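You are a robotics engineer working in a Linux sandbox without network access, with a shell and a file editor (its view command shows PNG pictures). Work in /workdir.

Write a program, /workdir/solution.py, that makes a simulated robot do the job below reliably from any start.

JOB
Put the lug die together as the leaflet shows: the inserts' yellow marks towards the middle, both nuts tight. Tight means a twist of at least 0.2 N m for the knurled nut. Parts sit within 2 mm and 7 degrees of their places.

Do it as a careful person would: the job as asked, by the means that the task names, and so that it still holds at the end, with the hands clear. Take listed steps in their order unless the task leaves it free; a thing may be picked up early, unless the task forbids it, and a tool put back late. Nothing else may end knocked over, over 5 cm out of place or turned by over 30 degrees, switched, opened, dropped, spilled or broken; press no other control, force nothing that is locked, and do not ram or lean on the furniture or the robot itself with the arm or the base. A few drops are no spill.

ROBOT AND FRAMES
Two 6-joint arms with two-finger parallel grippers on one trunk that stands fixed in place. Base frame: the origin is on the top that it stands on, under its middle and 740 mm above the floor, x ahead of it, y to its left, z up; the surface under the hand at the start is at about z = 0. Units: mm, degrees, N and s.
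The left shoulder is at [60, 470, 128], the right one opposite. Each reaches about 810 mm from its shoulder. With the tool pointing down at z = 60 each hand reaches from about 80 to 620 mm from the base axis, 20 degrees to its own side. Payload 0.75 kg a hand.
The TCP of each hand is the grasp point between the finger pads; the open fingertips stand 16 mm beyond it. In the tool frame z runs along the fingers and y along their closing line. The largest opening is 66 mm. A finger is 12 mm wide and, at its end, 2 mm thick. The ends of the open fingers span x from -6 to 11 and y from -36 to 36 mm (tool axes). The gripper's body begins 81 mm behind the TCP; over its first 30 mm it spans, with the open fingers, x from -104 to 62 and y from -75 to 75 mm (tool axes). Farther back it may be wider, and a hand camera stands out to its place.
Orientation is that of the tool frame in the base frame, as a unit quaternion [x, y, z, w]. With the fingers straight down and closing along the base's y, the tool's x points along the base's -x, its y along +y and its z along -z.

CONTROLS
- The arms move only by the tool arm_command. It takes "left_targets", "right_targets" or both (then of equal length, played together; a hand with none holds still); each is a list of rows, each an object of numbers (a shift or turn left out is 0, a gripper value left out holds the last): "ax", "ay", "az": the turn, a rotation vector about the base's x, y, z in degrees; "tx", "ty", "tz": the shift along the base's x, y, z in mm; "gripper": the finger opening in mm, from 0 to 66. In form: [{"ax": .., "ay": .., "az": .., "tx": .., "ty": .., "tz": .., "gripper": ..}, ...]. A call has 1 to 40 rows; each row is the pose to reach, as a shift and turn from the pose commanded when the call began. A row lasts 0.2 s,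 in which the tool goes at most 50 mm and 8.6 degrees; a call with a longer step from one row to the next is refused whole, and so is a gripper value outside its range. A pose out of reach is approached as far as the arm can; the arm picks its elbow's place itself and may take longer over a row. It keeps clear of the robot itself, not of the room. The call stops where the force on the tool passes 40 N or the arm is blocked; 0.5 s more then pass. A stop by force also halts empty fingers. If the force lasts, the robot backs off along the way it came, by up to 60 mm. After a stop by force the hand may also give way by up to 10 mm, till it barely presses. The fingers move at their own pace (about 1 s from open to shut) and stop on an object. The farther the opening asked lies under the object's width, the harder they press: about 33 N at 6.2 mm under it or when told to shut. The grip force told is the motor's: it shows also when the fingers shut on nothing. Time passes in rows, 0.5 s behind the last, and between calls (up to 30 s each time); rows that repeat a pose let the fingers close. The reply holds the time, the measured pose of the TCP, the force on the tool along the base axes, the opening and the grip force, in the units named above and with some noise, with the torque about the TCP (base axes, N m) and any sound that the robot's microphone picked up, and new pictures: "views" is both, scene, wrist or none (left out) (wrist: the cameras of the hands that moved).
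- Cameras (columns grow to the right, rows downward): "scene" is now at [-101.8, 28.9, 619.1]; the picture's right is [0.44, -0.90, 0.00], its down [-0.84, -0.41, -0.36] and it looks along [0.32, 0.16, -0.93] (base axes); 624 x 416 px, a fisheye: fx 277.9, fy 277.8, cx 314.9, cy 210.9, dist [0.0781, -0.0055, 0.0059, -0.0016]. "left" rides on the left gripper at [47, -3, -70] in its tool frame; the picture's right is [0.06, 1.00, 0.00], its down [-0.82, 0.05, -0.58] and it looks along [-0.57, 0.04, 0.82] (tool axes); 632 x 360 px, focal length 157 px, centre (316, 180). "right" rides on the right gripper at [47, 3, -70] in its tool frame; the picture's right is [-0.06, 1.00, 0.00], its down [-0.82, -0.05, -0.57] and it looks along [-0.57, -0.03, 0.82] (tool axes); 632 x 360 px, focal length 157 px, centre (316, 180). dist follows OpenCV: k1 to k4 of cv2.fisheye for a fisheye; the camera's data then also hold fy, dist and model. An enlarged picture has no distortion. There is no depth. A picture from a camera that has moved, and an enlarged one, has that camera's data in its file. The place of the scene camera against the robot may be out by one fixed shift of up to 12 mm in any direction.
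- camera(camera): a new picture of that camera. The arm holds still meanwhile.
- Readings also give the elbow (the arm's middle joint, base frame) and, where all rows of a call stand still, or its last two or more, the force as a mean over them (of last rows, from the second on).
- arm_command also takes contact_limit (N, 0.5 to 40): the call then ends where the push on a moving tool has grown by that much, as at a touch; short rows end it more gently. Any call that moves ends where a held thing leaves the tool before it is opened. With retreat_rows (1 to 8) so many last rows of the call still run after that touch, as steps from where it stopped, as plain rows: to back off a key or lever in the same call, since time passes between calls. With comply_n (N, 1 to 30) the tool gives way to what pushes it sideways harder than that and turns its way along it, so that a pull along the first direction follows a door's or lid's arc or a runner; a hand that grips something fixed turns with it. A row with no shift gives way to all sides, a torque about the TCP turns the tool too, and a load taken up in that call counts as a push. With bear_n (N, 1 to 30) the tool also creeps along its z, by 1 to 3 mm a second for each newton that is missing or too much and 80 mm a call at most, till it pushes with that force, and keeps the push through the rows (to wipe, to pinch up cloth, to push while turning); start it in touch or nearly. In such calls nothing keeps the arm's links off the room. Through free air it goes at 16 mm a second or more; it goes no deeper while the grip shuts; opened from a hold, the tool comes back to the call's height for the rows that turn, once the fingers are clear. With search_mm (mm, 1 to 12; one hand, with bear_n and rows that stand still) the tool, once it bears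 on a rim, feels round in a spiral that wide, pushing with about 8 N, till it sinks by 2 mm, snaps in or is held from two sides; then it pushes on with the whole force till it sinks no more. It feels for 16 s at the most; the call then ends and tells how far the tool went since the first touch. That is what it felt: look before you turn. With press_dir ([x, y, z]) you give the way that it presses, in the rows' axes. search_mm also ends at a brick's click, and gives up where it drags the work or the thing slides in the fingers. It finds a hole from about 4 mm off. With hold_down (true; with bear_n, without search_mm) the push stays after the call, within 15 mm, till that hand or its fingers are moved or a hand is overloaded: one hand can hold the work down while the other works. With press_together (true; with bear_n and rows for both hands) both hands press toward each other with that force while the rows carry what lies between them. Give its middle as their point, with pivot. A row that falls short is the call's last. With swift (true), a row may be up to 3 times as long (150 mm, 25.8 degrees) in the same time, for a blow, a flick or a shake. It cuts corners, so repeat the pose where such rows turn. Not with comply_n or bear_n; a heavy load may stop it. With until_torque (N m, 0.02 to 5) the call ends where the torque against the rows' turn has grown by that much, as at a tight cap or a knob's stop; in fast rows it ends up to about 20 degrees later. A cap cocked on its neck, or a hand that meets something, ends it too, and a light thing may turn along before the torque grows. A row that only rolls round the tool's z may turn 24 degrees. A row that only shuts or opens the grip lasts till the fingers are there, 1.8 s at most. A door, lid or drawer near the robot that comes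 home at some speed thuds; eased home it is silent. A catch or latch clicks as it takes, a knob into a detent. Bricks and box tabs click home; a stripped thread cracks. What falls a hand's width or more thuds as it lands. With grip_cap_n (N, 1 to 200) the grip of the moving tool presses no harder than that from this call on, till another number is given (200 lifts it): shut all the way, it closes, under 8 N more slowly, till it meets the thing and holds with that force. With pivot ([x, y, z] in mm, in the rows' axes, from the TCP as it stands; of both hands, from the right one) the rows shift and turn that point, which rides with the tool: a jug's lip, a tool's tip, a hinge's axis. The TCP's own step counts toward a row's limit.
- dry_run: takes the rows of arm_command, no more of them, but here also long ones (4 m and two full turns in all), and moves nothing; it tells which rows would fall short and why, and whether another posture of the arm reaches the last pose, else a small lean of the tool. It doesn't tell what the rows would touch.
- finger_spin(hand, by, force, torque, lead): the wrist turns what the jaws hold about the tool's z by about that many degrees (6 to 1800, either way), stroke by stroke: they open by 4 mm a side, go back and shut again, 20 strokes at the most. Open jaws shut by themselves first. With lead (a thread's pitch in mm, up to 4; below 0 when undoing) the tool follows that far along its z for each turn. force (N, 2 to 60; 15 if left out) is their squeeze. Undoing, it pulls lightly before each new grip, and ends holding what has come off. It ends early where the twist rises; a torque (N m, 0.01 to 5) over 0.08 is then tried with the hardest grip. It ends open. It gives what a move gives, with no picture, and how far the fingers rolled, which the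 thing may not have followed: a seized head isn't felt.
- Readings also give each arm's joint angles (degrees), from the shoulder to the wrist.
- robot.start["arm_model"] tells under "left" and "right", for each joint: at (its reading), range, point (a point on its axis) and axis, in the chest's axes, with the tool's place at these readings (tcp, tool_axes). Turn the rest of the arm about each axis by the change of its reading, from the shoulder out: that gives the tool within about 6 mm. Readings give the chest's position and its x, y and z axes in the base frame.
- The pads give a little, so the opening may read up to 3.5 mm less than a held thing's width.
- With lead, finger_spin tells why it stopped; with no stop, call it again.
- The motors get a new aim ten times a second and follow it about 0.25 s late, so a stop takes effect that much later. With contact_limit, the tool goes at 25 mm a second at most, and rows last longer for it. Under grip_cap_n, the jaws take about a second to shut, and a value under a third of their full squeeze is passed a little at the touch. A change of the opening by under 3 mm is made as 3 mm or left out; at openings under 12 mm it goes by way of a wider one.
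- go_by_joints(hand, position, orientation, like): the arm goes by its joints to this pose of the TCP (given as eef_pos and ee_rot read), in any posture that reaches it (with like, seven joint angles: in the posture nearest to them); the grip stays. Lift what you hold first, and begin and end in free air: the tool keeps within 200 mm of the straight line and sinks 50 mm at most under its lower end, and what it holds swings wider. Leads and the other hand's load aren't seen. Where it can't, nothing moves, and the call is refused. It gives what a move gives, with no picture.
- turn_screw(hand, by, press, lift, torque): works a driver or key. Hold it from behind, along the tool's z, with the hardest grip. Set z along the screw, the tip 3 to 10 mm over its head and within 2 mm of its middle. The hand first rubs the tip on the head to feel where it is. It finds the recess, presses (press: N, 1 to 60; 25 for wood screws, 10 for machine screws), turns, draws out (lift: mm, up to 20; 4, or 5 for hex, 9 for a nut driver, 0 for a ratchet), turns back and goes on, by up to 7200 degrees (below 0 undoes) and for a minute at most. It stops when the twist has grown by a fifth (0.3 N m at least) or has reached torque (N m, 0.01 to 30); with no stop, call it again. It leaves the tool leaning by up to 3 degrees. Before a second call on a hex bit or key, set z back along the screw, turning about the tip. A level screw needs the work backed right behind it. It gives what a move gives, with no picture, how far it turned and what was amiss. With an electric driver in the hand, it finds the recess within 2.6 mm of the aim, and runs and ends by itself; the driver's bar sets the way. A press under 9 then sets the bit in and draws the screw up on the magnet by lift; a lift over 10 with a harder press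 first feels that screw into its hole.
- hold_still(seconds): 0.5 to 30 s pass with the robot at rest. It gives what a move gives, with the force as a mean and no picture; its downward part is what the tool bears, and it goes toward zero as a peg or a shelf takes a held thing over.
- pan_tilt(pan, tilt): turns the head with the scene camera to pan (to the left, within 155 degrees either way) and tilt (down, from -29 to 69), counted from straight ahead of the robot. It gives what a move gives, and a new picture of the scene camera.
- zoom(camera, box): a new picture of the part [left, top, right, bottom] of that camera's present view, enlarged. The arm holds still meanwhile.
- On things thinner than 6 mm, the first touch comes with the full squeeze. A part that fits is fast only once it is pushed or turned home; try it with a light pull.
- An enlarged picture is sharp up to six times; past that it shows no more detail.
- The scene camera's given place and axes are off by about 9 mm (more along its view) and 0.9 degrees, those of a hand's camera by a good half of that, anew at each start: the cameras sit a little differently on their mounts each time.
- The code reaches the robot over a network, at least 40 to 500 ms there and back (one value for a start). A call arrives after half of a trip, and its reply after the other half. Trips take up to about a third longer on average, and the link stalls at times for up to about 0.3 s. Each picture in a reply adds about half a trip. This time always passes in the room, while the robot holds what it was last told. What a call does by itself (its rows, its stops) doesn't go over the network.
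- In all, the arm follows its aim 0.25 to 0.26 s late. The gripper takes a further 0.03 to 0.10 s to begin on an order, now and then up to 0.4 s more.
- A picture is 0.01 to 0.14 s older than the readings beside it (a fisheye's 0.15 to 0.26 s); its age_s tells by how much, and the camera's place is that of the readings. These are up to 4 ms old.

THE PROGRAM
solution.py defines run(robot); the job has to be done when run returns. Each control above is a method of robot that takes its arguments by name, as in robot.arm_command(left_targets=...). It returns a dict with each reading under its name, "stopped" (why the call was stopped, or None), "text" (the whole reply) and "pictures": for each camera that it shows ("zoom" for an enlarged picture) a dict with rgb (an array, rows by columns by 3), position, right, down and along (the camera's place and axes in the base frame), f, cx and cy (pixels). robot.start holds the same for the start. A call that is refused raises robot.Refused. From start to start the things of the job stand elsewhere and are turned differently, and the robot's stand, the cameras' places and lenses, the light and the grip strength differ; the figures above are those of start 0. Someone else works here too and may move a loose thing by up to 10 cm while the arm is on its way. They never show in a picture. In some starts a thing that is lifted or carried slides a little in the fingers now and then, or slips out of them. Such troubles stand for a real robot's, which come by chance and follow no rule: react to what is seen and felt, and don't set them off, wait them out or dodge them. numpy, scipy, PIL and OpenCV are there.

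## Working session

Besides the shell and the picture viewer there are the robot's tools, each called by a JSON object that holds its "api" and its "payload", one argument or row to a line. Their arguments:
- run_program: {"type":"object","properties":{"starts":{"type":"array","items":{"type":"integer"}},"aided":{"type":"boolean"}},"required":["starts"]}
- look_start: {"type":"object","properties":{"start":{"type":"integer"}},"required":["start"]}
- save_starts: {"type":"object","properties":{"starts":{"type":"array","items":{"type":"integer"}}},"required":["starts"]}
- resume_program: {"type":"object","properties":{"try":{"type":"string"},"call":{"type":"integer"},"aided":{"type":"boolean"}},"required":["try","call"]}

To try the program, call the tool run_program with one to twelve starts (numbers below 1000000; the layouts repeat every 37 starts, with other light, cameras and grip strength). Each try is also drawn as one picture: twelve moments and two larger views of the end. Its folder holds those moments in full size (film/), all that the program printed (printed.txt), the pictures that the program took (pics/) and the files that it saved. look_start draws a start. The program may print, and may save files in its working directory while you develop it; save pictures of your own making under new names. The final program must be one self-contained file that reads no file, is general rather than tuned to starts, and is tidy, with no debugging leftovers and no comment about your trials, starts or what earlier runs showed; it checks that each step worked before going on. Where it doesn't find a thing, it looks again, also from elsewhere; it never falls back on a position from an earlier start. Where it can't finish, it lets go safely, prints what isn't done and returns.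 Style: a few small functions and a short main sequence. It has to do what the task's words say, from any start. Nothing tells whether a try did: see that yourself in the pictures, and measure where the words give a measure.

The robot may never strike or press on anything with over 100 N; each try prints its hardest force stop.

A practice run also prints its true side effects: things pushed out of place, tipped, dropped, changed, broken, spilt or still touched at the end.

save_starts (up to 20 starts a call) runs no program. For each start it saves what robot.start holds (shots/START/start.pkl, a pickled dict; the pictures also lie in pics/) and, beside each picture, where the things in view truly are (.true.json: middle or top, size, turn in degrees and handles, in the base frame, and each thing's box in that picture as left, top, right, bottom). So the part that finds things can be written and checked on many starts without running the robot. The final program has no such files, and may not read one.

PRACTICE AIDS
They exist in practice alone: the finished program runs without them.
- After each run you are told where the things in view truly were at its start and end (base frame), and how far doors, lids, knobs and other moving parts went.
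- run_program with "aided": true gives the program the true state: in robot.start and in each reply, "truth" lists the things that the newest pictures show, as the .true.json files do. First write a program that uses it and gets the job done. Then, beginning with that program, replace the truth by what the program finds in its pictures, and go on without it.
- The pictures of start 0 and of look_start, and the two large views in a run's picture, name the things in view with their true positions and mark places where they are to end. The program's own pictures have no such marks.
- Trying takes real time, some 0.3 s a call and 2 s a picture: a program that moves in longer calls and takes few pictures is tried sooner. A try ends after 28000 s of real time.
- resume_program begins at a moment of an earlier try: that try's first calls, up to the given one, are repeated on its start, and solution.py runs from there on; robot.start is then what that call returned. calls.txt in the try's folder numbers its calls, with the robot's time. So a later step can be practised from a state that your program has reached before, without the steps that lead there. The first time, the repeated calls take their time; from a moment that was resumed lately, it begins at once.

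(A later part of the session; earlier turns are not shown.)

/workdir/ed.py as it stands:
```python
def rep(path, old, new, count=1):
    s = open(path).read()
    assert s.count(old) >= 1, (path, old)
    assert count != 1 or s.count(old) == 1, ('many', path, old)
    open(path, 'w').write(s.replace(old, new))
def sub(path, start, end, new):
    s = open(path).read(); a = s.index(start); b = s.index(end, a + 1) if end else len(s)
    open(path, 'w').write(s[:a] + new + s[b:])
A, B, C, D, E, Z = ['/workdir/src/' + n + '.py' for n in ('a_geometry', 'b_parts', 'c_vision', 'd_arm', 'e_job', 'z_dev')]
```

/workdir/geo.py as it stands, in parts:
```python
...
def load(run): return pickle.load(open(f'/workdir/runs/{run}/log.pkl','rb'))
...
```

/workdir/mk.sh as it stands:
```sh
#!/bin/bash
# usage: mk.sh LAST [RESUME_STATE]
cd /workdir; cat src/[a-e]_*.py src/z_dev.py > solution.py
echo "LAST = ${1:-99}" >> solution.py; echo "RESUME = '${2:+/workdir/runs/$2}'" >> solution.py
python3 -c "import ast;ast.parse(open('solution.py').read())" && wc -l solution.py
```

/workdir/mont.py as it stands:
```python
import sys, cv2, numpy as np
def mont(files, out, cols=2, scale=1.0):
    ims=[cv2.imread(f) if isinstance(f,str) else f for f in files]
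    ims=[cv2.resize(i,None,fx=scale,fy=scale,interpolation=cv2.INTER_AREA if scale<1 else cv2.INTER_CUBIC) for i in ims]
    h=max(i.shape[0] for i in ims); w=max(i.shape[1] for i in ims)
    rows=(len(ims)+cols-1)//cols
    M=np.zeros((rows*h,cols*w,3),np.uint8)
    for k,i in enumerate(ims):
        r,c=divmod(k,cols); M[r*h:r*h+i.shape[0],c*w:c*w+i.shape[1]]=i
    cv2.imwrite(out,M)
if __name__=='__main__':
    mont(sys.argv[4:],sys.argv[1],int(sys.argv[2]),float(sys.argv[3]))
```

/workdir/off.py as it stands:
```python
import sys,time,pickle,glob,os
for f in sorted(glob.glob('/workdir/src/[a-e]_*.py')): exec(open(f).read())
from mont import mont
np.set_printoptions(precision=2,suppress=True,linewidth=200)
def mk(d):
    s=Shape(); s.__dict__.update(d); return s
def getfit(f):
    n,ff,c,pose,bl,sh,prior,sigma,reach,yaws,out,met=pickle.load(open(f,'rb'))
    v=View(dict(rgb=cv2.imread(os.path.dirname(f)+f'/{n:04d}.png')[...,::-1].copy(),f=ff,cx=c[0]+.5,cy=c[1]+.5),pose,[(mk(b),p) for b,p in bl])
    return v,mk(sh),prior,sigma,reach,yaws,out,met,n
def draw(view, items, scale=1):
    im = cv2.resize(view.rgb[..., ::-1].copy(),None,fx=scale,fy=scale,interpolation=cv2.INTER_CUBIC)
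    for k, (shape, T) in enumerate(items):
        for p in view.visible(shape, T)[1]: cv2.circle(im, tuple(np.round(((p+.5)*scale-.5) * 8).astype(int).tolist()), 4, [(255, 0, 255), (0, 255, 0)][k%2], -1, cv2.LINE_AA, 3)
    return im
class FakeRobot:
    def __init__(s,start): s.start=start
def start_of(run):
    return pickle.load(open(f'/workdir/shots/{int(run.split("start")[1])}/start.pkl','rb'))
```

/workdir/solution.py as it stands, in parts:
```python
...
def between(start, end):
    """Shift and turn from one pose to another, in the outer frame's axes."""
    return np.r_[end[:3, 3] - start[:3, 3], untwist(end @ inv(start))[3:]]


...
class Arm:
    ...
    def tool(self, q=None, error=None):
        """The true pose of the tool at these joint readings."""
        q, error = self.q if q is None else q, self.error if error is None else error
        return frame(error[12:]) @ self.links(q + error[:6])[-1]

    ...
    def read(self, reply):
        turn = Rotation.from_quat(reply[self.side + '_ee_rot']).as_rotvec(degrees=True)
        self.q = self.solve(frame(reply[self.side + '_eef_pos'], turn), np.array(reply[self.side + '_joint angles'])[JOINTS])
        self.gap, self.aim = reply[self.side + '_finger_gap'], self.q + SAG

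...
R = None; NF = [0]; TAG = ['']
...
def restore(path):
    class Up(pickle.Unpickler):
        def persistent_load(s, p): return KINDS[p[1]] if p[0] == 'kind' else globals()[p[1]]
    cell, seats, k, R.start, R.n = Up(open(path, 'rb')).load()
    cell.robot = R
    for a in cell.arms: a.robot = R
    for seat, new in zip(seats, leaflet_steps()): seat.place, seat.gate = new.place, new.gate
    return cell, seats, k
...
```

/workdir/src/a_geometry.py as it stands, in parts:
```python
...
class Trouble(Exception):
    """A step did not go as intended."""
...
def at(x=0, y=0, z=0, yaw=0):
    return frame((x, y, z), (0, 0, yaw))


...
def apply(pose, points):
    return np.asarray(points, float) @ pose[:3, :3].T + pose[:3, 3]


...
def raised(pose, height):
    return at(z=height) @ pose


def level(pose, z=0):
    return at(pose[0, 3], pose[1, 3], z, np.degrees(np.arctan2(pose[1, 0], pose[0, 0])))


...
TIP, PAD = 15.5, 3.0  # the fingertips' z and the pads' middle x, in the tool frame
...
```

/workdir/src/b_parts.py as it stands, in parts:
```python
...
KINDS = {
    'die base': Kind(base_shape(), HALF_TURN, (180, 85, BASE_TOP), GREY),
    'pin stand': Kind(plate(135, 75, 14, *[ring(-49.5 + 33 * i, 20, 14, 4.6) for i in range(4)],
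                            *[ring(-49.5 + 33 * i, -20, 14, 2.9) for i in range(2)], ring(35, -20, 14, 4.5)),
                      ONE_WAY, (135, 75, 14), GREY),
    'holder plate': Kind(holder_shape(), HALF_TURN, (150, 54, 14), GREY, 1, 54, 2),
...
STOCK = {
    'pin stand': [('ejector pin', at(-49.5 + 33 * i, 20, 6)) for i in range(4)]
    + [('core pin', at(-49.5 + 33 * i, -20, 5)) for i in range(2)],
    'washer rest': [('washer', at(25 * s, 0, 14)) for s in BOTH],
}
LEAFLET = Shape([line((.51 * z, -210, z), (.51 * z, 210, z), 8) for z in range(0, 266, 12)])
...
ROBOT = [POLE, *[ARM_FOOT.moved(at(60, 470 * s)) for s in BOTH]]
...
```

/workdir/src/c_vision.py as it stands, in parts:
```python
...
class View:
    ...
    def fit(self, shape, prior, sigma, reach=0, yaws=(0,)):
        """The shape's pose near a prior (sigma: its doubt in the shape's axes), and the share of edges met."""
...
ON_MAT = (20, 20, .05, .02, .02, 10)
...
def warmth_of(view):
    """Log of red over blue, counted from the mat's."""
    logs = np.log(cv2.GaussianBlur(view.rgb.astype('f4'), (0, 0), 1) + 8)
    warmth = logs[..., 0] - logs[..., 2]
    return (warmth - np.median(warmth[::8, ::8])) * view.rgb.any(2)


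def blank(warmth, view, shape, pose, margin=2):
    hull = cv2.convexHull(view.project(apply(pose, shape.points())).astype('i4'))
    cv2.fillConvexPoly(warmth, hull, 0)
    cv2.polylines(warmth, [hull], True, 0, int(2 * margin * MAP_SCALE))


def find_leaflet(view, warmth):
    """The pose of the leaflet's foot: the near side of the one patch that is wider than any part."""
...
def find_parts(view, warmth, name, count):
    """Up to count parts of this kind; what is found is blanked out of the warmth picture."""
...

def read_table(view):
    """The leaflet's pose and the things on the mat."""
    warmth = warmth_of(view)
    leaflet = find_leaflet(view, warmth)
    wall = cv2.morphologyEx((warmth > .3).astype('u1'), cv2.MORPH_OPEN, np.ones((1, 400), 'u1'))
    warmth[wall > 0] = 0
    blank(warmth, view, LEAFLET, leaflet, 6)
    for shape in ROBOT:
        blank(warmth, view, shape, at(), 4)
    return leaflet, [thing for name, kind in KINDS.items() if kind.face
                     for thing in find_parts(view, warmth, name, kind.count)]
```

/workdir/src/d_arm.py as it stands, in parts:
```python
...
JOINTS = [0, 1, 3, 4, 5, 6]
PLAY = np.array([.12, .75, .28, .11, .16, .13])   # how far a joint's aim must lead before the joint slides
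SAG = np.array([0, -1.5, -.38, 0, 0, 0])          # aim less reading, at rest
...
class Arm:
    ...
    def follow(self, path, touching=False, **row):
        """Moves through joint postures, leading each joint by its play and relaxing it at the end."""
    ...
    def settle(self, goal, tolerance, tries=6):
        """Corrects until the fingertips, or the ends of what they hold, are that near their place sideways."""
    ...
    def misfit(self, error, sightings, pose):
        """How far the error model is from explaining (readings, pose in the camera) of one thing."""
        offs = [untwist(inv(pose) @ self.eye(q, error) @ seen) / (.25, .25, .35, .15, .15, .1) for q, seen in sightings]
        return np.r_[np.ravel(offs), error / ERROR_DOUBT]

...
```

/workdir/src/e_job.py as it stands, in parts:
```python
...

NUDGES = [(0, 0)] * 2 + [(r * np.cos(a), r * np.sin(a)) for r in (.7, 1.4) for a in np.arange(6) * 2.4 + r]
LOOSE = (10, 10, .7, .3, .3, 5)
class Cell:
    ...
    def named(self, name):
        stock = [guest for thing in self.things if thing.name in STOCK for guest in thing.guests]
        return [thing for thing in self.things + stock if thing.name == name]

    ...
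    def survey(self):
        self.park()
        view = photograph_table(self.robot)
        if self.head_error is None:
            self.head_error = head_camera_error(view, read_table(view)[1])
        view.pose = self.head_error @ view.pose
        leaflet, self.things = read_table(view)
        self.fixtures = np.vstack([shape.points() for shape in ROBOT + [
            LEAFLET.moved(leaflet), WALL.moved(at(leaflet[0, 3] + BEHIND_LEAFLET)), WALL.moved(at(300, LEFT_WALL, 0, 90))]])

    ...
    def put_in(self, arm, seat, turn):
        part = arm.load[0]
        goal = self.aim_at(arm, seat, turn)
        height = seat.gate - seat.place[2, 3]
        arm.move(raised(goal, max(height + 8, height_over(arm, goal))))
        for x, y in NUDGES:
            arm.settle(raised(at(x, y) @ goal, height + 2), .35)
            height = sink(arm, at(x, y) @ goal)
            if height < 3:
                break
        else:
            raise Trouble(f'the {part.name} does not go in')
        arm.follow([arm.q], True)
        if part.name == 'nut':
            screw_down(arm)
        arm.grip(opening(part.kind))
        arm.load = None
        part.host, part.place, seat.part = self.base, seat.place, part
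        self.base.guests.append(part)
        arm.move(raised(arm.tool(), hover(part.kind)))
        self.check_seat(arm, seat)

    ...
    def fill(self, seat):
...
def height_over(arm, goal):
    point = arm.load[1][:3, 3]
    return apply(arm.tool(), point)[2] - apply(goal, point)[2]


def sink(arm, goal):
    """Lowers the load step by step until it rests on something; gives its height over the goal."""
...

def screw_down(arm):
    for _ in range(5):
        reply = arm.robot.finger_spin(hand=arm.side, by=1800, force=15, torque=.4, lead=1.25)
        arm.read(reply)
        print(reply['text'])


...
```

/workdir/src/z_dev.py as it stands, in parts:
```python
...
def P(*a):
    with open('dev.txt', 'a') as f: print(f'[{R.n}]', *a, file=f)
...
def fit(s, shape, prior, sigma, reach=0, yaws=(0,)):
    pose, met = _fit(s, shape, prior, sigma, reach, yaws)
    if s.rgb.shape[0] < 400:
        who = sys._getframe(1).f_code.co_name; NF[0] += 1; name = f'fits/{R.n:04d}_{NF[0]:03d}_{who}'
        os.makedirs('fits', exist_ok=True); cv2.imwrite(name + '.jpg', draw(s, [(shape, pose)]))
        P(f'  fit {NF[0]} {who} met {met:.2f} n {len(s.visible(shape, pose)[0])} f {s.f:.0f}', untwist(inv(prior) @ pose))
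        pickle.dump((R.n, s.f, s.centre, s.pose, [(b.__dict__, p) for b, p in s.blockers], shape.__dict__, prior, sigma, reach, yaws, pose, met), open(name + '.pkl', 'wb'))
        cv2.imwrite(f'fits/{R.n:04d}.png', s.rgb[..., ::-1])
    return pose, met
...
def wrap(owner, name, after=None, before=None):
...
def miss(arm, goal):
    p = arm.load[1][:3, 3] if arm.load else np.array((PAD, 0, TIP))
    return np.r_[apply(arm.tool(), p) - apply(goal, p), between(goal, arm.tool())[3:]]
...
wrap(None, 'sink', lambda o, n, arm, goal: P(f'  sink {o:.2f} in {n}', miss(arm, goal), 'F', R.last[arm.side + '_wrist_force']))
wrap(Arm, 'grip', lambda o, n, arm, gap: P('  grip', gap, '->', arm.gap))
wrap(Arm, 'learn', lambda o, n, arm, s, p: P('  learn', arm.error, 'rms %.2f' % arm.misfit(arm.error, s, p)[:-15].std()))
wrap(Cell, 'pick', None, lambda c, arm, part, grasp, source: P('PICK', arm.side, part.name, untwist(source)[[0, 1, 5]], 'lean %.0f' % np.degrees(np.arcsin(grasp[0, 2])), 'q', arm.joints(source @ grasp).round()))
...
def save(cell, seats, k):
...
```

```bash
cd /workdir && grep -v "fit .* find" runs/015_start3/dev.txt | cut -c1-170; grep -c find runs/015_start3/dev.txt; grep -v "fit .* find" runs/015_start4/dev.txt | cut -c1-170|head -24;  grep -c find runs/015_start4/dev.txt
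```

```text
[19] SURVEY 15
[23]   learn [-0.54 -0.02 -0.59  1.53 -0.48  0.53  0.03  0.2   0.11 -0.01 -0.03 -0.05  0.19 -0.89  0.  ] rms 0.01
[28]   learn [ 0.22  0.83 -0.5   1.09 -1.4   1.23  3.95  5.46 -4.65 -0.08 -0.34 -0.39  0.24  4.73  0.1 ] rms 0.24
[34]   learn [ 0.16  0.19  0.08  1.32 -1.31  1.13  3.    4.97 -2.87 -0.02 -0.32 -0.35  2.67  2.17  0.1 ] rms 0.76
[38]   learn [ 0.08 -0.32  0.71  1.35 -1.46  1.03  2.88  4.43 -3.03 -0.04 -0.32 -0.34  2.63 -0.38  0.26] rms 0.90
[43]   learn [-0.   -0.37  0.76  1.36 -1.49  0.98  2.64  4.38 -2.94 -0.04 -0.27 -0.3   2.09 -0.47  0.28] rms 0.86
[47]   learn [-0.05 -0.28  0.69  1.36 -1.47  0.92  2.8   4.61 -3.05 -0.02 -0.3  -0.32  1.59 -0.44  0.39] rms 0.84
[52]   learn [-0.02 -0.22  0.64  1.38 -1.47  0.95  2.68  4.73 -3.01 -0.01 -0.28 -0.3   1.93 -0.17  0.57] rms 0.84
[57]   learn [ 0.04 -0.22  0.64  1.4  -1.48  1.02  2.63  4.68 -2.97 -0.01 -0.26 -0.29  2.42 -0.02  0.5 ] rms 0.85
[66]   learn [-2.08  0.21  0.71  4.61  0.24  1.92 -0.01 -0.36 -0.09 -0.02  0.09  0.15 -0.18 -1.4  -0.  ] rms 0.03
[71]   learn [-2.74 -0.21 -0.25  4.7   1.08  1.32 -2.04 -2.61  8.16  0.57 -0.02  0.09 -7.51 -2.09 -0.09] rms 0.32
[77]   learn [-1.85 -0.13 -0.25  4.55  0.74  2.14 -2.66 -2.01  7.52  0.7   0.02  0.17 -1.51 -4.51 -0.15] rms 0.51
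[81]   learn [-1.93 -0.31 -0.05  4.52  0.64  2.08 -2.38 -2.65  7.79  0.63 -0.04  0.12 -2.3  -4.18 -0.07] rms 0.65
[86]   learn [-1.95 -0.24 -0.17  4.53  0.68  2.1  -2.2  -2.6   7.9   0.63 -0.08  0.09 -2.57 -4.64 -0.07] rms 0.74
[91]   learn [-1.87 -0.24 -0.19  4.53  0.66  2.18 -2.21 -2.74  7.97  0.6  -0.07  0.1  -1.87 -4.94 -0.08] rms 0.70
[96]   learn [-1.96 -0.24 -0.18  4.55  0.66  2.08 -2.25 -2.67  7.98  0.62 -0.05  0.11 -2.62 -4.8  -0.15] rms 0.72
[102]   learn [-1.97 -0.23 -0.18  4.55  0.67  2.07 -2.3  -2.55  7.86  0.63 -0.03  0.12 -2.73 -4.7  -0.13] rms 0.72
[102] ===== STEP 0 rail real 155 robot 144 sim 202.9
[102] PICK left rail [ 298.05  138.45 -127.73] lean 0 q [ 55.  19. 103.  -1.  59. -74.]
[111]   fit 77 locate met 0.04 n 193 f 926 [ 0.98  2.1  -0.01 -0.    0.   -0.47]
[112]   fit 78 locate met 0.05 n 193 f 567 [-14.34  -9.22   0.05  -0.    -0.01  -0.46]
[112] Traceback (most recent call last):
  File "solution.py", line 1142, in run
    cell.fill(seats[k])
    ~~~~~~~~~^^^^^^^^^^
  File "solution.py", line 1000, in fill
    self.pick(arm, part, grasp, source)
    ~~~~~~~~~^^^^^^^^^^^^^^^^^^^^^^^^^^
  File "solution.py", line 1096, in g
    o = f(*a, **k)
  File "solution.py", line 890, in pick
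    pose, view = self.locate(arm, part.host or part, part.pose[:3, 3] if part.host else None)
                 ~~~~~~~~~~~^^^^^^^^^^^^^^^^^^^^^^^^^^^^^^^^^^^^^^^^^^^^^^^^^^^^^^^^^^^^^^^^^
  File "solution.py", line 865, in locate
    raise Trouble(f'the {thing.name} is not where it was')
<run_path>.Trouble: the rail is not where it was

76
[19] SURVEY 15
[23]   learn [-0.09 -0.9   0.54  1.71 -1.29 -5.08 -0.4   0.76  1.35  0.15 -0.04  0.17  1.65  5.72 -0.01] rms 0.05
[28]   learn [-0.35  0.26 -0.86  1.85 -0.87 -5.36  0.89  3.34 -0.13  0.27 -0.2   0.04 -0.52  7.87  0.03] rms 0.12
[32]   learn [-0.3  -0.04 -0.73  1.67 -0.74 -5.25  0.49  1.61  1.34  0.23 -0.26  0.   -1.61  7.02  0.18] rms 0.61
[36]   learn [-0.42 -0.28 -0.27  1.57 -0.84 -5.38  0.38  2.48  0.54  0.29 -0.21  0.04 -2.56  4.49 -0.14] rms 1.04
[40]   learn [-0.36 -0.35 -0.06  1.57 -0.92 -5.3   0.3   2.88  0.18  0.27 -0.19  0.05 -1.78  4.01 -0.21] rms 1.15
[46]   learn [-0.29 -0.23 -0.26  1.57 -0.78 -5.26  0.42  2.54 -0.19  0.16 -0.26  0.01 -1.27  4.53 -0.45] rms 1.36
[50]   learn [-0.25 -0.27 -0.21  1.57 -0.8  -5.23  0.49  2.31 -0.37  0.09 -0.26  0.   -0.95  4.47 -0.6 ] rms 1.38
[55]   learn [-0.23 -0.26 -0.19  1.58 -0.81 -5.18  0.35  2.31 -0.48  0.08 -0.23  0.02 -0.74  4.5  -0.37] rms 1.40
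[62]   learn [ 0.14  0.5  -0.96 -0.21  0.55  1.52  0.    1.52  0.22  0.08 -0.03  0.05  0.43  5.72  0.01] rms 0.03
[67]   learn [-0.29  0.33 -0.48 -0.5   0.64  1.13  3.74  5.95  2.45 -0.38  0.16  0.09  0.01  3.24  0.02] rms 0.05
[71]   learn [ 0.67  0.13 -0.16 -0.74  0.72  2.06  3.37  4.86  2.29 -0.66  0.19  0.16  6.94  2.71  0.08] rms 0.47
[76]   learn [ 0.69  0.11 -0.13 -0.74  0.68  2.05  3.46  4.76  2.06 -0.68  0.19  0.16  7.16  2.5   0.07] rms 0.55
[80]   learn [ 0.83  0.15 -0.21 -0.74  0.67  2.21  3.5   4.63  2.23 -0.71  0.19  0.16  8.2   1.67  0.07] rms 0.63
[85]   learn [ 0.92  0.08 -0.11 -0.78  0.62  2.3   3.46  4.7   2.28 -0.69  0.22  0.19  8.86  1.73  0.03] rms 0.74
[90]   learn [ 0.84  0.07 -0.11 -0.76  0.6   2.22  3.57  4.69  2.2  -0.69  0.19  0.16  8.32  1.83 -0.06] rms 0.79
[96]   learn [ 0.82  0.04 -0.07 -0.78  0.6   2.19  3.48  4.76  2.15 -0.69  0.2   0.17  8.09  2.09 -0.19] rms 0.77
[96] ===== STEP 0 rail real 154 robot 143 sim 204.7
[96] PICK left rail [ 305.69  219.65 -120.95] lean 0 q [ 47.  11. 116.  -2.  54. -69.]
[104]   fit 55 locate met 0.00 n 193 f 910 [-2.   -0.01  0.    0.    0.   -0.05]
[105]   fit 56 locate met 0.03 n 185 f 554 [-13.98  11.77   0.03   0.    -0.     0.31]
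[105] Traceback (most recent call last):
  File "solution.py", line 1142, in run
    cell.fill(seats[k])
54
```

```bash
cd /workdir && python3 - <<'E'
from ed import *
sub(C,"def read_table(view)",None,'''def follow_die(view, warmth, die):
    """Finds the partly built die again, near where it was."""
    for reach, yaws in ((4, (0,)), (110, range(-24, 25, 4))):
        pose, _ = view.fit(die.shape, die.pose, ON_MAT, reach, yaws)
        pose, met = view.fit(die.shape, pose, ON_MAT, 8, (-2, 0, 2))
        if met > .5:
            die.place = level(pose)
            blank(warmth, view, die.shape, die.pose)
            return die
    raise Trouble('the die is not in sight')


def read_table(view, die=None, taken=()):
    """The leaflet's pose and the things on the mat; taken names the parts that are no longer there."""
    warmth = warmth_of(view)
    leaflet = find_leaflet(view, warmth)
    wall = cv2.morphologyEx((warmth > .3).astype('u1'), cv2.MORPH_OPEN, np.ones((1, 400), 'u1'))
    warmth[wall > 0] = 0
    blank(warmth, view, LEAFLET, leaflet, 6)
    for shape in ROBOT:
        blank(warmth, view, shape, at(), 4)
    things = [follow_die(view, warmth, die)] if die else []
    for name, kind in KINDS.items():
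        count = kind.count - [*taken, die and die.name].count(name)
        if kind.face and count > 0:
            things += find_parts(view, warmth, name, count)
    return leaflet, things

''')
rep(E,"        leaflet, self.things = read_table(view)\n","""        die = next((thing for thing in self.named('die base') if thing.guests), None)
        taken = (die.guests if die else []) + [arm.load[0] for arm in self.arms if arm.load]
        leaflet, things = read_table(view, die, [part.name for part in taken])
        for k, thing in enumerate(things):
            for known in self.named(thing.name) if thing.name in STOCK else ():
                known.place, things[k] = thing.place, known
        self.things = things
""")
rep(Z,"            cell.fill(seats[k])\n","""            for attempt in range(3):
                try: cell.fill(seats[k]); break
                except Trouble as e:
                    P('TROUBLE', e)
                    if 'where it was' not in str(e) or attempt == 2 or any(a.load for a in cell.arms): raise
                    cell.survey(); save(cell, seats, k)
""")
rep(Z,"        P(f'  fit {NF[0]}","        if who != 'find': P(f'  fit {NF[0]}")
rep(Z,"P('  learn', arm.error, 'rms %.2f' % arm.misfit(arm.error, s, p)[:-15].std()))","len(s) > 7 and P('  learn', arm.error, 'rms %.2f' % arm.misfit(arm.error, s, p)[:-15].std()))")
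E
./mk.sh 3 015_start4/state00.pkl
```

```text
1174 solution.py
```

{"api": "resume_program", "payload": {
  "try": "015_start4",
  "call": 96
}}

```text
start 4: the program ran to its end; ended at 516 s after 192 calls; force stops 0; side effects: none; picture: runs/016_start4/film.png
truly, at the start (base frame, mm): die base middle [220.0, 13.0, 43.0], turned -81.0 degrees; spacer rail middle [306.0, 216.0, 17.0], turned 59.0 degrees; spacer rail middle [248.0, 359.0, 17.0], turned -153.0 degrees; ejector plate middle [349.0, 81.0, 5.0], turned 171.0 degrees; ejector pin middle [166.0, -231.0, 32.0], turned -73.0 degrees; ejector pin middle [176.0, -263.0, 32.0], turned -73.0 degrees; ejector pin middle [186.0, -294.0, 32.0], turned -73.0 degrees; ejector pin middle [196.0, -326.0, 32.0], turned -73.0 degrees; return spring middle [281.0, -136.0, 12.0], turned -18.0 degrees; return spring middle [520.0, -245.0, 12.0], turned -20.0 degrees; holder plate middle [413.0, 386.0, 7.0], turned 22.0 degrees; runner block middle [228.0, 270.0, 8.0], turned 119.0 degrees; cavity insert middle [178.0, 166.0, 8.0], turned -68.0 degrees; cavity insert middle [542.0, 289.0, 8.0], turned 141.0 degrees; sprue cone middle [309.0, -82.0, 15.0], turned 121.0 degrees; washer middle [298.0, -238.0, 15.0], turned -103.0 degrees
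truly, at the end (base frame, mm): die base middle [219.0, 15.0, 43.0], turned -81.0 degrees; spacer rail middle [209.0, 77.0, 35.0], turned 99.0 degrees; spacer rail middle [229.0, -48.0, 35.0], turned 99.0 degrees; ejector plate middle [219.0, 14.0, 23.0], turned 99.0 degrees; ejector pin middle [166.0, -231.0, 32.0], turned -73.0 degrees; ejector pin middle [176.0, -263.0, 32.0], turned -73.0 degrees; ejector pin middle [186.0, -294.0, 32.0], turned -73.0 degrees; ejector pin middle [196.0, -326.0, 32.0], turned -73.0 degrees; return spring middle [281.0, -136.0, 12.0], turned -18.0 degrees; holder plate middle [413.0, 386.0, 7.0], turned 22.0 degrees; runner block middle [228.0, 270.0, 8.0], turned 119.0 degrees; cavity insert middle [178.0, 166.0, 8.0], turned -68.0 degrees; cavity insert middle [542.0, 289.0, 8.0], turned 141.0 degrees; sprue cone middle [309.0, -82.0, 15.0], turned 121.0 degrees; washer middle [298.0, -238.0, 15.0], turned -103.0 degrees; washer middle [287.0, -286.0, 15.0], turned -103.0 degrees
```

```bash
cd /workdir && cut -c1-150 runs/016_start4/dev.txt; ls runs/016_start4/fits/*.jpg | wc -l; python3 mont.py v/a.png 3 0.75 $(ls runs/016_start4/fits/*.jpg | sed -n 3,20p)
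```

```text
[96] ===== STEP 0 rail real 0 robot 0 sim None
[96] PICK left rail [ 305.69  219.65 -120.95] lean 0 q [ 47.  11. 116.  -2.  54. -69.]
[104]   fit 1 locate met 0.00 n 193 f 897 [-2.01  0.02  0.    0.   -0.    0.02]
[105]   fit 2 locate met 0.03 n 193 f 557 [-13.09  12.19   0.02   0.    -0.     0.73]
[105] TROUBLE the rail is not where it was
[122] SURVEY 15
[122] PICK left rail [ 264.73  161.44 -122.63] lean 0 q [ 57.  14. 111.  -2.  56. -60.]
[127]   fit 3 locate met 0.80 n 193 f 910 [ 0.15 -2.37 -0.63  0.11 -0.23  0.1 ]
[128]   settle 1.5 in 1 [-0.05 -1.21 -0.29 -0.01 -0.   -0.03]
[133]   settle 1 in 5 [-0.02  0.26 -0.02 -0.04  0.05  0.05]
[136]   settle 0.7 in 3 [ 0.23 -0.45 -0.22 -0.03  0.04 -0.19]
[137]   grip 0 -> 55.9
[138] PUT rail [63.  0. 17.] turn 180
[142]   fit 4 check_hold met 0.83 n 172 f 715 [-0.01  0.05  0.49  0.04  0.01  0.24]
[143]   fit 5 locate met 0.81 n 381 f 415 [-0.02 -0.78 -0.29 -0.17 -0.1   0.04]
[150]   settle 0.35 in 6 [-0.62 -0.21 -0.1  -0.1   0.09 -0.2 ]
[156]   sink 47.98 in 6 [ 0.91 -1.51 47.98 -0.84 -0.37  0.08] F [1.3, -3.1, 14.5]
[162]   settle 0.35 in 6 [-0.09 -0.58  0.09 -0.06 -0.09 -0.01]
[164]   sink 48.18 in 2 [-0.44 -0.4  48.18 -0.24  0.04 -0.  ] F [0.6, -3.5, 2.7]
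[170]   settle 0.35 in 6 [-0.39  0.38  0.78  0.16  0.02 -0.11]
[173]   sink 47.97 in 3 [ 0.06  0.48 47.97 -0.55 -0.17  0.08] F [-1.5, -5.9, 9.9]
[179]   settle 0.35 in 6 [-0.16  1.16 -1.3   0.31  0.2   0.06]
[181]   sink 47.97 in 2 [ 0.41 -0.13 47.97 -0.45 -0.23  0.08] F [-1.4, 2.7, 5.5]
[187]   settle 0.35 in 6 [ 0.06  0.72 -0.6   0.16  0.02 -0.1 ]
[189]   sink 47.96 in 2 [-0.02  0.67 47.96 -0.29 -0.21  0.32] F [-5.3, 13.1, 2.5]
[195]   settle 0.35 in 6 [-0.08 -0.64  0.01 -0.16 -0.03 -0.1 ]
[207]   sink 0.22 in 12 [ 0.19 -0.53  0.22 -0.67 -0.27 -0.04] F [-1.0, 1.1, 13.9]
[209]   grip 66 -> 65.8
[211]   fit 6 locate met 0.72 n 418 f 548 [ 1.06 -0.06 -0.68 -0.22 -0.42 -0.02]
[211]   fit 7 locate_guest met 0.81 n 175 f 548 [-0.5   0.38 -0.21 -0.05 -0.28  0.05]
[211] ===== STEP 1 rail real 239 robot 235 sim 379.8
[211] PICK left rail [245.97 361.89  26.98] lean 0 q [ 31. -11. 144.  -2.  48.  62.]
[215]   fit 8 locate met 0.84 n 193 f 910 [ 4.58 -2.9   0.17  0.   -0.06  0.1 ]
[216]   settle 1.5 in 1 [ 0.19 -0.72 -0.42  0.07  0.24 -0.48]
[217]   settle 1 in 1 [ 0.9  -0.05 -0.37 -0.01 -0.08  0.  ]
[218]   settle 0.7 in 1 [-0.1  -0.25  0.43 -0.03  0.03  0.12]
[219]   grip 0 -> 55.9
[220] PUT rail [-63.   0.  17.] turn 180
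[224]   fit 9 check_hold met 0.85 n 172 f 724 [ 0.19  0.02  0.36 -0.04 -0.22 -0.01]
[225]   fit 10 locate met 0.88 n 229 f 406 [ 0.39  0.96 -0.4  -0.2  -0.06 -0.27]
[232]   settle 0.35 in 6 [ 0.61 -0.28  2.64 -0.35 -0.12  0.13]
[247]   sink -0.06 in 15 [-0.14 -0.99 -0.06 -0.37  0.03 -0.17] F [0.1, -0.6, 4.0]
[249]   grip 66 -> 65.8
[251]   fit 11 locate met 0.68 n 393 f 715 [-0.77 -0.31 -0.85 -0.24  0.21 -0.24]
[251]   fit 12 locate_guest met 0.74 n 165 f 715 [-0.25  0.41 -0.22 -0.   -0.1   0.53]
[251] ===== STEP 2 ejector plate real 338 robot 334 sim 448.4
[251] PICK left ejector plate [349.45  84.6   -8.7 ] lean 0 q [53. 34. 81. -2. 66. 50.]
[255]   fit 13 locate met 0.98 n 296 f 359 [-1.39  1.93  1.01 -0.02  0.09 -0.16]
[256]   settle 1.5 in 1 [ 1.   -0.17  0.23 -0.08 -0.24  0.15]
[257]   settle 1 in 1 [-0.52  0.33 -0.26  0.05  0.2  -0.15]
[259]   settle 0.7 in 2 [-0.15 -0.34 -0.75 -0.17  0.09  0.1 ]
[260]   grip 0 -> 49.7
[261] PUT ejector plate [ 0.  0. 17.] turn 180
[265]   fit 14 check_hold met 0.95 n 274 f 285 [ 0.52  0.02 -0.18  0.03 -0.5  -0.07]
[266]   fit 15 locate met 0.88 n 326 f 293 [ 0.35  0.43  0.07 -0.32 -0.15  0.52]
[273]   settle 0.35 in 6 [ 0.18  0.53 -0.58  0.12  0.14  0.09]
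[281]   sink 0.48 in 8 [ 0.57  0.04  0.48 -0.   -0.09  0.07] F [-1.0, 8.5, 1.6]
[283]   grip 60 -> 59.8
[285]   fit 16 locate met 0.80 n 592 f 316 [-0.18 -0.56  0.1  -0.27  0.11 -0.03]
[285]   fit 17 locate_guest met 0.93 n 268 f 316 [-0.7   0.31 -0.28  0.13  0.27 -0.2 ]
[285] end of steps
17
```

View /workdir/v/a.png

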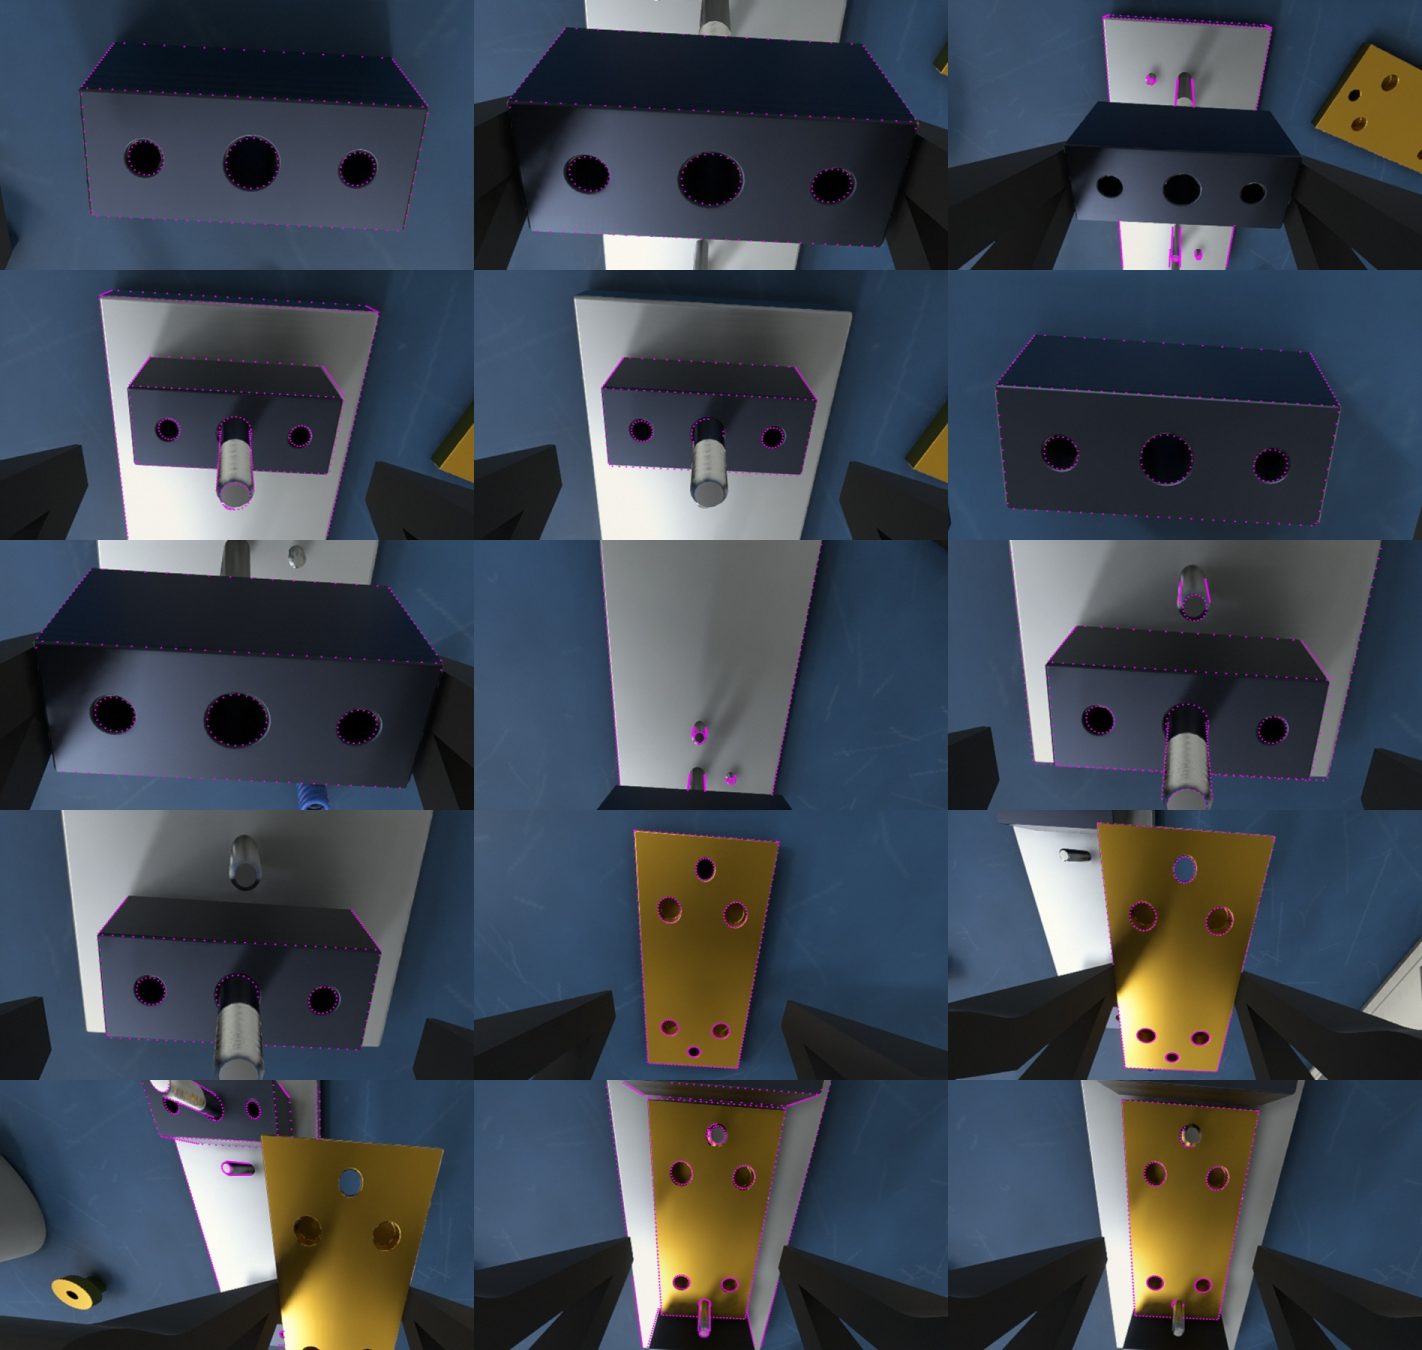

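```bash
cd /workdir && ./mk.sh 3; cat >> solution.py <<'E'
def experiment(R):
    cell, seats, k = restore('/workdir/runs/016_start4/state00.pkl'); arm = cell.arms[0]
    r = R.hold_still(seconds=.5); arm.read(r); T0 = arm.tool()
    r = R.arm_command(left_targets=[{}] * 3, bear_n=5, search_mm=3); arm.read(r); P(r['text'][:1500]); P(between(T0, arm.tool()))
E
sed -n '58,62p' runs/016_start4/calls.txt; sed -n '154,158p' runs/016_start4/calls.txt
```

```text
1174 solution.py
58 120.2 s arm_command
59 121.8 s arm_command
60 127.9 s arm_command
61 129.4 s arm_command
62 129.7 s zoom
154 298.7 s arm_command
155 300.1 s arm_command
156 301.5 s arm_command
157 303.0 s arm_command
158 304.4 s arm_command
```

{"api": "resume_program", "payload": {
  "try": "016_start4",
  "call": 156
}}

```text
start 4: the program ran to its end; ended at 314 s after 2 calls; force stops 0; side effects: wd rail0 is still touched; picture: runs/017_start4/film.png
truly, at the start (base frame, mm): die base middle [220.0, 13.0, 43.0], turned -81.0 degrees; spacer rail middle [306.0, 216.0, 17.0], turned 59.0 degrees; spacer rail middle [248.0, 359.0, 17.0], turned -153.0 degrees; ejector plate middle [349.0, 81.0, 5.0], turned 171.0 degrees; ejector pin middle [166.0, -231.0, 32.0], turned -73.0 degrees; ejector pin middle [176.0, -263.0, 32.0], turned -73.0 degrees; ejector pin middle [186.0, -294.0, 32.0], turned -73.0 degrees; ejector pin middle [196.0, -326.0, 32.0], turned -73.0 degrees; return spring middle [281.0, -136.0, 12.0], turned -18.0 degrees; return spring middle [520.0, -245.0, 12.0], turned -20.0 degrees; holder plate middle [413.0, 386.0, 7.0], turned 22.0 degrees; runner block middle [228.0, 270.0, 8.0], turned 119.0 degrees; cavity insert middle [178.0, 166.0, 8.0], turned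 -68.0 degrees; cavity insert middle [542.0, 289.0, 8.0], turned 141.0 degrees; sprue cone middle [309.0, -82.0, 15.0], turned 121.0 degrees; washer middle [298.0, -238.0, 15.0], turned -103.0 degrees
truly, at the end (base frame, mm): die base middle [220.0, 13.0, 43.0], turned -81.0 degrees; spacer rail middle [210.0, 75.0, 35.0], turned 99.0 degrees; spacer rail middle [248.0, 359.0, 17.0], turned -153.0 degrees; ejector plate middle [349.0, 81.0, 5.0], turned 171.0 degrees; return spring middle [281.0, -136.0, 12.0], turned -18.0 degrees; holder plate middle [413.0, 386.0, 7.0], turned 22.0 degrees; runner block middle [228.0, 270.0, 8.0], turned 119.0 degrees; cavity insert middle [178.0, 166.0, 8.0], turned -68.0 degrees; cavity insert middle [542.0, 289.0, 8.0], turned 141.0 degrees; sprue cone middle [309.0, -82.0, 15.0], turned 121.0 degrees; washer middle [298.0, -238.0, 15.0], turned -103.0 degrees; washer middle [287.0, -286.0, 15.0], turned -103.0 degrees; knurled nut middle [64.0, -64.0, 11.0], turned 117.0 degrees; knurled nut middle [514.0, -313.0, 11.0], turned 120.0 degrees; washer rest middle [293.0, -262.0, 8.0], turned -103.0 degrees; thumb nut middle [231.0, -665.0, 7.0], turned -90.0 degrees
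```

```bash
cd /workdir && cat runs/017_start4/dev.txt
```

```text
[124] time_s: 314.1
left_eef_pos: [214.5, 74.7, 45.5]
left_ee_rot: [0.616, 0.787, 0.013, 0.001]
left_wrist_force: [-2.7, 2.5, 5.6]
left_mean force: [-1.03, 0.64, 3.42]
left_torque: [-0.04, -0.58, 0.09]
left_finger_gap: 55.9
left_gripper_force: 33.2
left_joint angles: [69.3, 20.9, 0.0, 97.4, -1.5, 62.5, -6.2]
left_elbow: [117.0, 318.0, 387.0]
right_eef_pos: [323.3, -453.6, 262.7]
right_ee_rot: [-0.011, 1.0, 0.008, 0.008]
right_wrist_force: [0.6, -0.5, -0.4]
right_mean force: [0.13, 0.06, -0.07]
right_torque: [0.0, 0.01, -0.02]
right_finger_gap: 66.0
right_gripper_force: 0.1
right_joint angles: [2.9, -18.3, 0.0, 102.4, 0.9, 95.0, 1.6]
right_elbow: [22.1, -472.1, 431.9]
left joints allow a turn about the tool's z of: [160.0, -180.0]
the left tool went since the first touch: [-0.1, 0.1, -48.0]
chest position: [-0.0, -0.1, 127.9]
chest axes: [[1.0, 0.0, 0.0001], [0.0, 1.0, 0.0], [-0.0001, 0.0, 1.0]]
head pan, tilt: [-0.1, 64.1]
[124] [  0.32   0.07 -47.95   0.22   0.35   0.03]
```

```bash
cd /workdir && cat >> off.py <<'E'
def load_state(path):
    class Up(pickle.Unpickler):
        def persistent_load(s, p): return KINDS[p[1]] if p[0] == 'kind' else globals()[p[1]]
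    cell, seats, k, start, n = Up(open(path, 'rb')).load(); cell.robot = FakeRobot(start)
    for a in cell.arms: a.robot = cell.robot
    return cell, seats, k, n
def trace(run, a, b, side, point=(PAD,0,TIP)):
    cell=load_state(sorted(glob.glob(f'runs/{run}/state*.pkl'))[-1])[0]; arm=cell.arms[side=='right']; T0=None
    for n,name,k,o in pickle.load(open(f'runs/{run}/log.pkl','rb')):
        if a<=n<=b and side+'_eef_pos' in o:
            arm.read(o); T=arm.tool(); T0=T if T0 is None else T0
            rows=k.get(side+'_targets',[{}]); last=np.array([rows[-1].get(x,0) for x in ('tx','ty','tz')])
            print(n,'%.1f'%o['time_s'],len(rows),last,'p',apply(T,point),'rot',between(T0,T)[3:],'F',o[side+'_wrist_force'],o[side+'_finger_gap'])
E
python3 -c "
from off import *
trace('016_start4',141,166,'left',(3,0,31.5)); print(); trace('016_start4',194,208,'left',(3,0,31.5))"
```

```text
141 281.9 4 [ -0.57  -2.04 -22.23] p [210.54  76.1   96.13] rot [0. 0. 0.] F [-1.0, 2.8, -2.9] 55.9
144 284.3 3 [ 0.34  1.7  -0.02] p [211.47  77.17  95.5 ] rot [ 0.11 -0.23  0.  ] F [0.4, -1.7, -2.8] 55.9
145 285.7 3 [-0.42  0.5  -8.32] p [210.83  77.52  89.11] rot [ 0.09 -0.08  0.03] F [1.1, -2.8, -1.3] 55.9
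146 287.1 3 [ 0.11  0.29 -1.9 ] p [211.4   78.24  86.88] rot [ 0.14 -0.4   0.05] F [1.4, -4.5, -1.2] 55.9
147 288.6 3 [-0.32 -0.34  0.32] p [210.53  78.39  86.9 ] rot [ 0.25 -0.06 -0.21] F [-0.6, 0.6, -2.8] 55.9
148 290.1 3 [ 0.38 -0.44  0.33] p [210.63  78.19  87.1 ] rot [ 0.25 -0.06 -0.21] F [-1.4, 4.4, -5.0] 55.9
149 291.6 3 [ 0.28 -0.24  0.12] p [211.68  78.33  87.28] rot [ 0.3  -0.37  0.2 ] F [0.1, -0.2, -1.0] 55.9
150 293.0 3 [-0.61 -0.35 -0.08] p [210.35  77.71  87.11] rot [ 0.09 -0.08 -0.21] F [-0.7, 3.6, -4.8] 55.9
151 294.4 3 [ 0.6   0.05 -3.99] p [211.26  77.46  83.79] rot [ 0.21 -0.31  0.22] F [-0.7, -0.3, -2.2] 55.9
152 295.8 3 [ 0.02 -0.1  -4.  ] p [211.03  77.42  79.09] rot [ 0.19 -0.16  0.08] F [0.2, -0.3, -2.6] 55.9
153 297.3 3 [ 0.03 -0.15 -6.  ] p [211.37  77.73  73.58] rot [ 0.05 -0.35  0.11] F [-0.5, 3.1, -5.3] 55.9
154 298.7 3 [ 0.02 -0.15 -6.  ] p [211.11  77.27  67.28] rot [ 0.2  -0.17  0.13] F [0.6, -1.5, -0.9] 55.9
155 300.1 3 [ 0.02 -0.15 -6.  ] p [211.66  77.    64.28] rot [-0.1  -0.38  0.15] F [1.4, -2.5, 3.4] 55.9
156 301.5 3 [ 0.02 -0.15 -6.01] p [211.88  76.4   64.19] rot [-0.65 -0.54  0.07] F [1.3, -3.1, 14.5] 55.9
157 303.0 3 [-0.04  0.28 11.09] p [210.96  77.47  64.68] rot [ 0.04 -0.2   0.06] F [-0.7, 2.1, -5.2] 55.9
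158 304.4 3 [0.02 0.4  1.5 ] p [210.92  77.36  66.28] rot [ 0.2  -0.17  0.05] F [1.4, -3.8, -3.4] 55.9
159 305.9 3 [ 0.04  0.55 -0.11] p [210.9   77.31  66.39] rot [ 0.1  -0.11  0.05] F [1.7, -6.4, -1.7] 55.9
160 307.3 3 [ 0.04  0.55 -0.21] p [210.88  77.33  66.08] rot [ 0.13 -0.27 -0.02] F [-0.4, -0.7, -6.8] 55.9
161 308.7 3 [0.14 0.56 0.09] p [210.88  77.33  66.28] rot [ 0.13 -0.27 -0.02] F [0.9, -4.2, -4.8] 55.9
162 310.2 3 [ 0.14  0.56 -0.11] p [210.88  77.33  66.28] rot [ 0.13 -0.27 -0.02] F [1.7, -7.8, -4.9] 55.9
163 311.6 3 [ 0.16  0.46 -4.02] p [210.54  77.51  64.39] rot [-0.06 -0.13 -0.1 ] F [0.2, -5.6, -2.0] 55.9
164 313.1 3 [ 0.01 -0.1  -4.  ] p [210.53  77.51  64.39] rot [-0.05 -0.13 -0.01] F [0.6, -3.5, 2.7] 55.9
165 314.5 3 [0.5  0.66 8.11] p [210.58  77.45  65.8 ] rot [ 0.01 -0.04 -0.11] F [3.0, -7.7, -4.7] 55.9
166 315.9 3 [0.87 0.83 0.6 ] p [210.55  77.54  66.29] rot [ 0.17 -0.02 -0.03] F [0.5, -5.3, -9.9] 55.9

194 356.3 3 [0.1  0.79 0.87] p [211.13  77.87  67.98] rot [0. 0. 0.] F [1.9, -2.9, -3.3] 55.9
195 357.7 3 [-0.17  0.7  -1.83] p [210.86  77.97  66.18] rot [-0.16 -0.02  0.01] F [2.0, -5.4, -2.2] 55.9
196 359.1 3 [ 0.12  0.46 -4.01] p [210.98  78.39  63.37] rot [-0.3  -0.21  0.03] F [0.3, -0.6, -2.3] 55.9
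197 360.6 3 [ 0.01 -0.1  -4.  ] p [210.61  77.82  61.09] rot [-0.57 -0.01  0.04] F [0.8, -1.2, -2.3] 55.9
198 362.0 3 [ 0.02 -0.15 -6.01] p [210.64  78.06  55.26] rot [-0.29 -0.22  0.15] F [-0.6, 1.4, -1.7] 55.9
199 363.4 3 [ 0.02 -0.15 -6.01] p [210.64  78.02  49.17] rot [-0.47 -0.09  0.09] F [-1.1, 2.3, -2.5] 55.9
200 364.9 3 [ 0.02 -0.15 -6.01] p [211.18  78.08  42.76] rot [-0.3  -0.08  0.12] F [-0.7, 1.2, -1.4] 55.9
201 366.3 3 [ 0.02 -0.15 -6.01] p [210.75  77.98  36.96] rot [-0.46 -0.11  0.14] F [0.0, 0.7, -2.0] 55.9
202 367.7 3 [ 0.01 -0.15 -6.01] p [211.55  78.41  31.44] rot [-0.37 -0.2   0.01] F [0.1, -1.9, -1.5] 55.9
203 369.2 3 [ 0.01 -0.15 -6.01] p [211.07  78.03  25.24] rot [-0.45 -0.14  0.03] F [0.0, -0.6, -1.4] 55.9
204 370.6 3 [ 0.01 -0.1  -4.  ] p [210.86  78.95  20.54] rot [-0.38 -0.06  0.21] F [-0.9, 3.2, -3.9] 55.9
205 372.1 3 [ 0.01 -0.1  -4.  ] p [211.12  78.2   18.13] rot [-0.29 -0.13  0.06] F [0.8, 1.4, -1.4] 55.9
206 373.5 3 [ 0.01 -0.1  -4.  ] p [211.11  78.17  16.43] rot [-0.52 -0.25  0.07] F [0.8, -2.0, 6.7] 55.9
207 374.9 3 [ 0.01 -0.1  -4.  ] p [211.14  78.08  16.43] rot [-0.68 -0.27  0.07] F [-1.0, 1.1, 13.9] 55.9
208 376.3 3 [-0.01  0.08 10.27] p [210.93  78.08  16.43] rot [-0.68 -0.27  0.07] F [1.3, -2.7, -1.9] 55.9
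```

```bash
cd /workdir
python3 - <<'E'
from ed import *
rep(D,"[.12, .75, .28, .11, .16, .13]","[.09, .70, .25, .09, .14, .11]")
sub(E,"        for x, y in NUDGES:","        arm.follow([arm.q], True)\n        if part.name","""        arm.settle(raised(goal, height + 2), .45)
        for _ in range(4):
            if sink(arm, goal) < 2 or feel(arm, goal) < 2:
                break
            goal = raised(arm.tool(), -height_over(arm, goal))
        else:
            raise Trouble(f'the {part.name} does not go in')
""")
sub(E,"NUDGES = ","LOOSE =","")
rep(E,"def screw_down(arm):",'''def feel(arm, goal):
    """Feels round for the hole under the load and pushes it in; gives its height over the goal."""
    arm.read(arm.robot.arm_command(**{arm.side + '_targets': [{}] * 3}, bear_n=4, search_mm=3, press_dir=[0, 0, -1]))
    return height_over(arm, goal)


def screw_down(arm):''')
rep(Z,"wrap(Arm, 'grip'","wrap(None, 'feel', lambda o, n, arm, goal: P(f'  feel {o:.2f}', miss(arm, goal), R.last['time_s'], [l for l in R.last['text'].split('\\n') if ':' not in l[:28] or 'touch' in l]))\nwrap(Arm, 'grip'")
E
./mk.sh 10 016_start4/state03.pkl
```

```text
1180 solution.py
```

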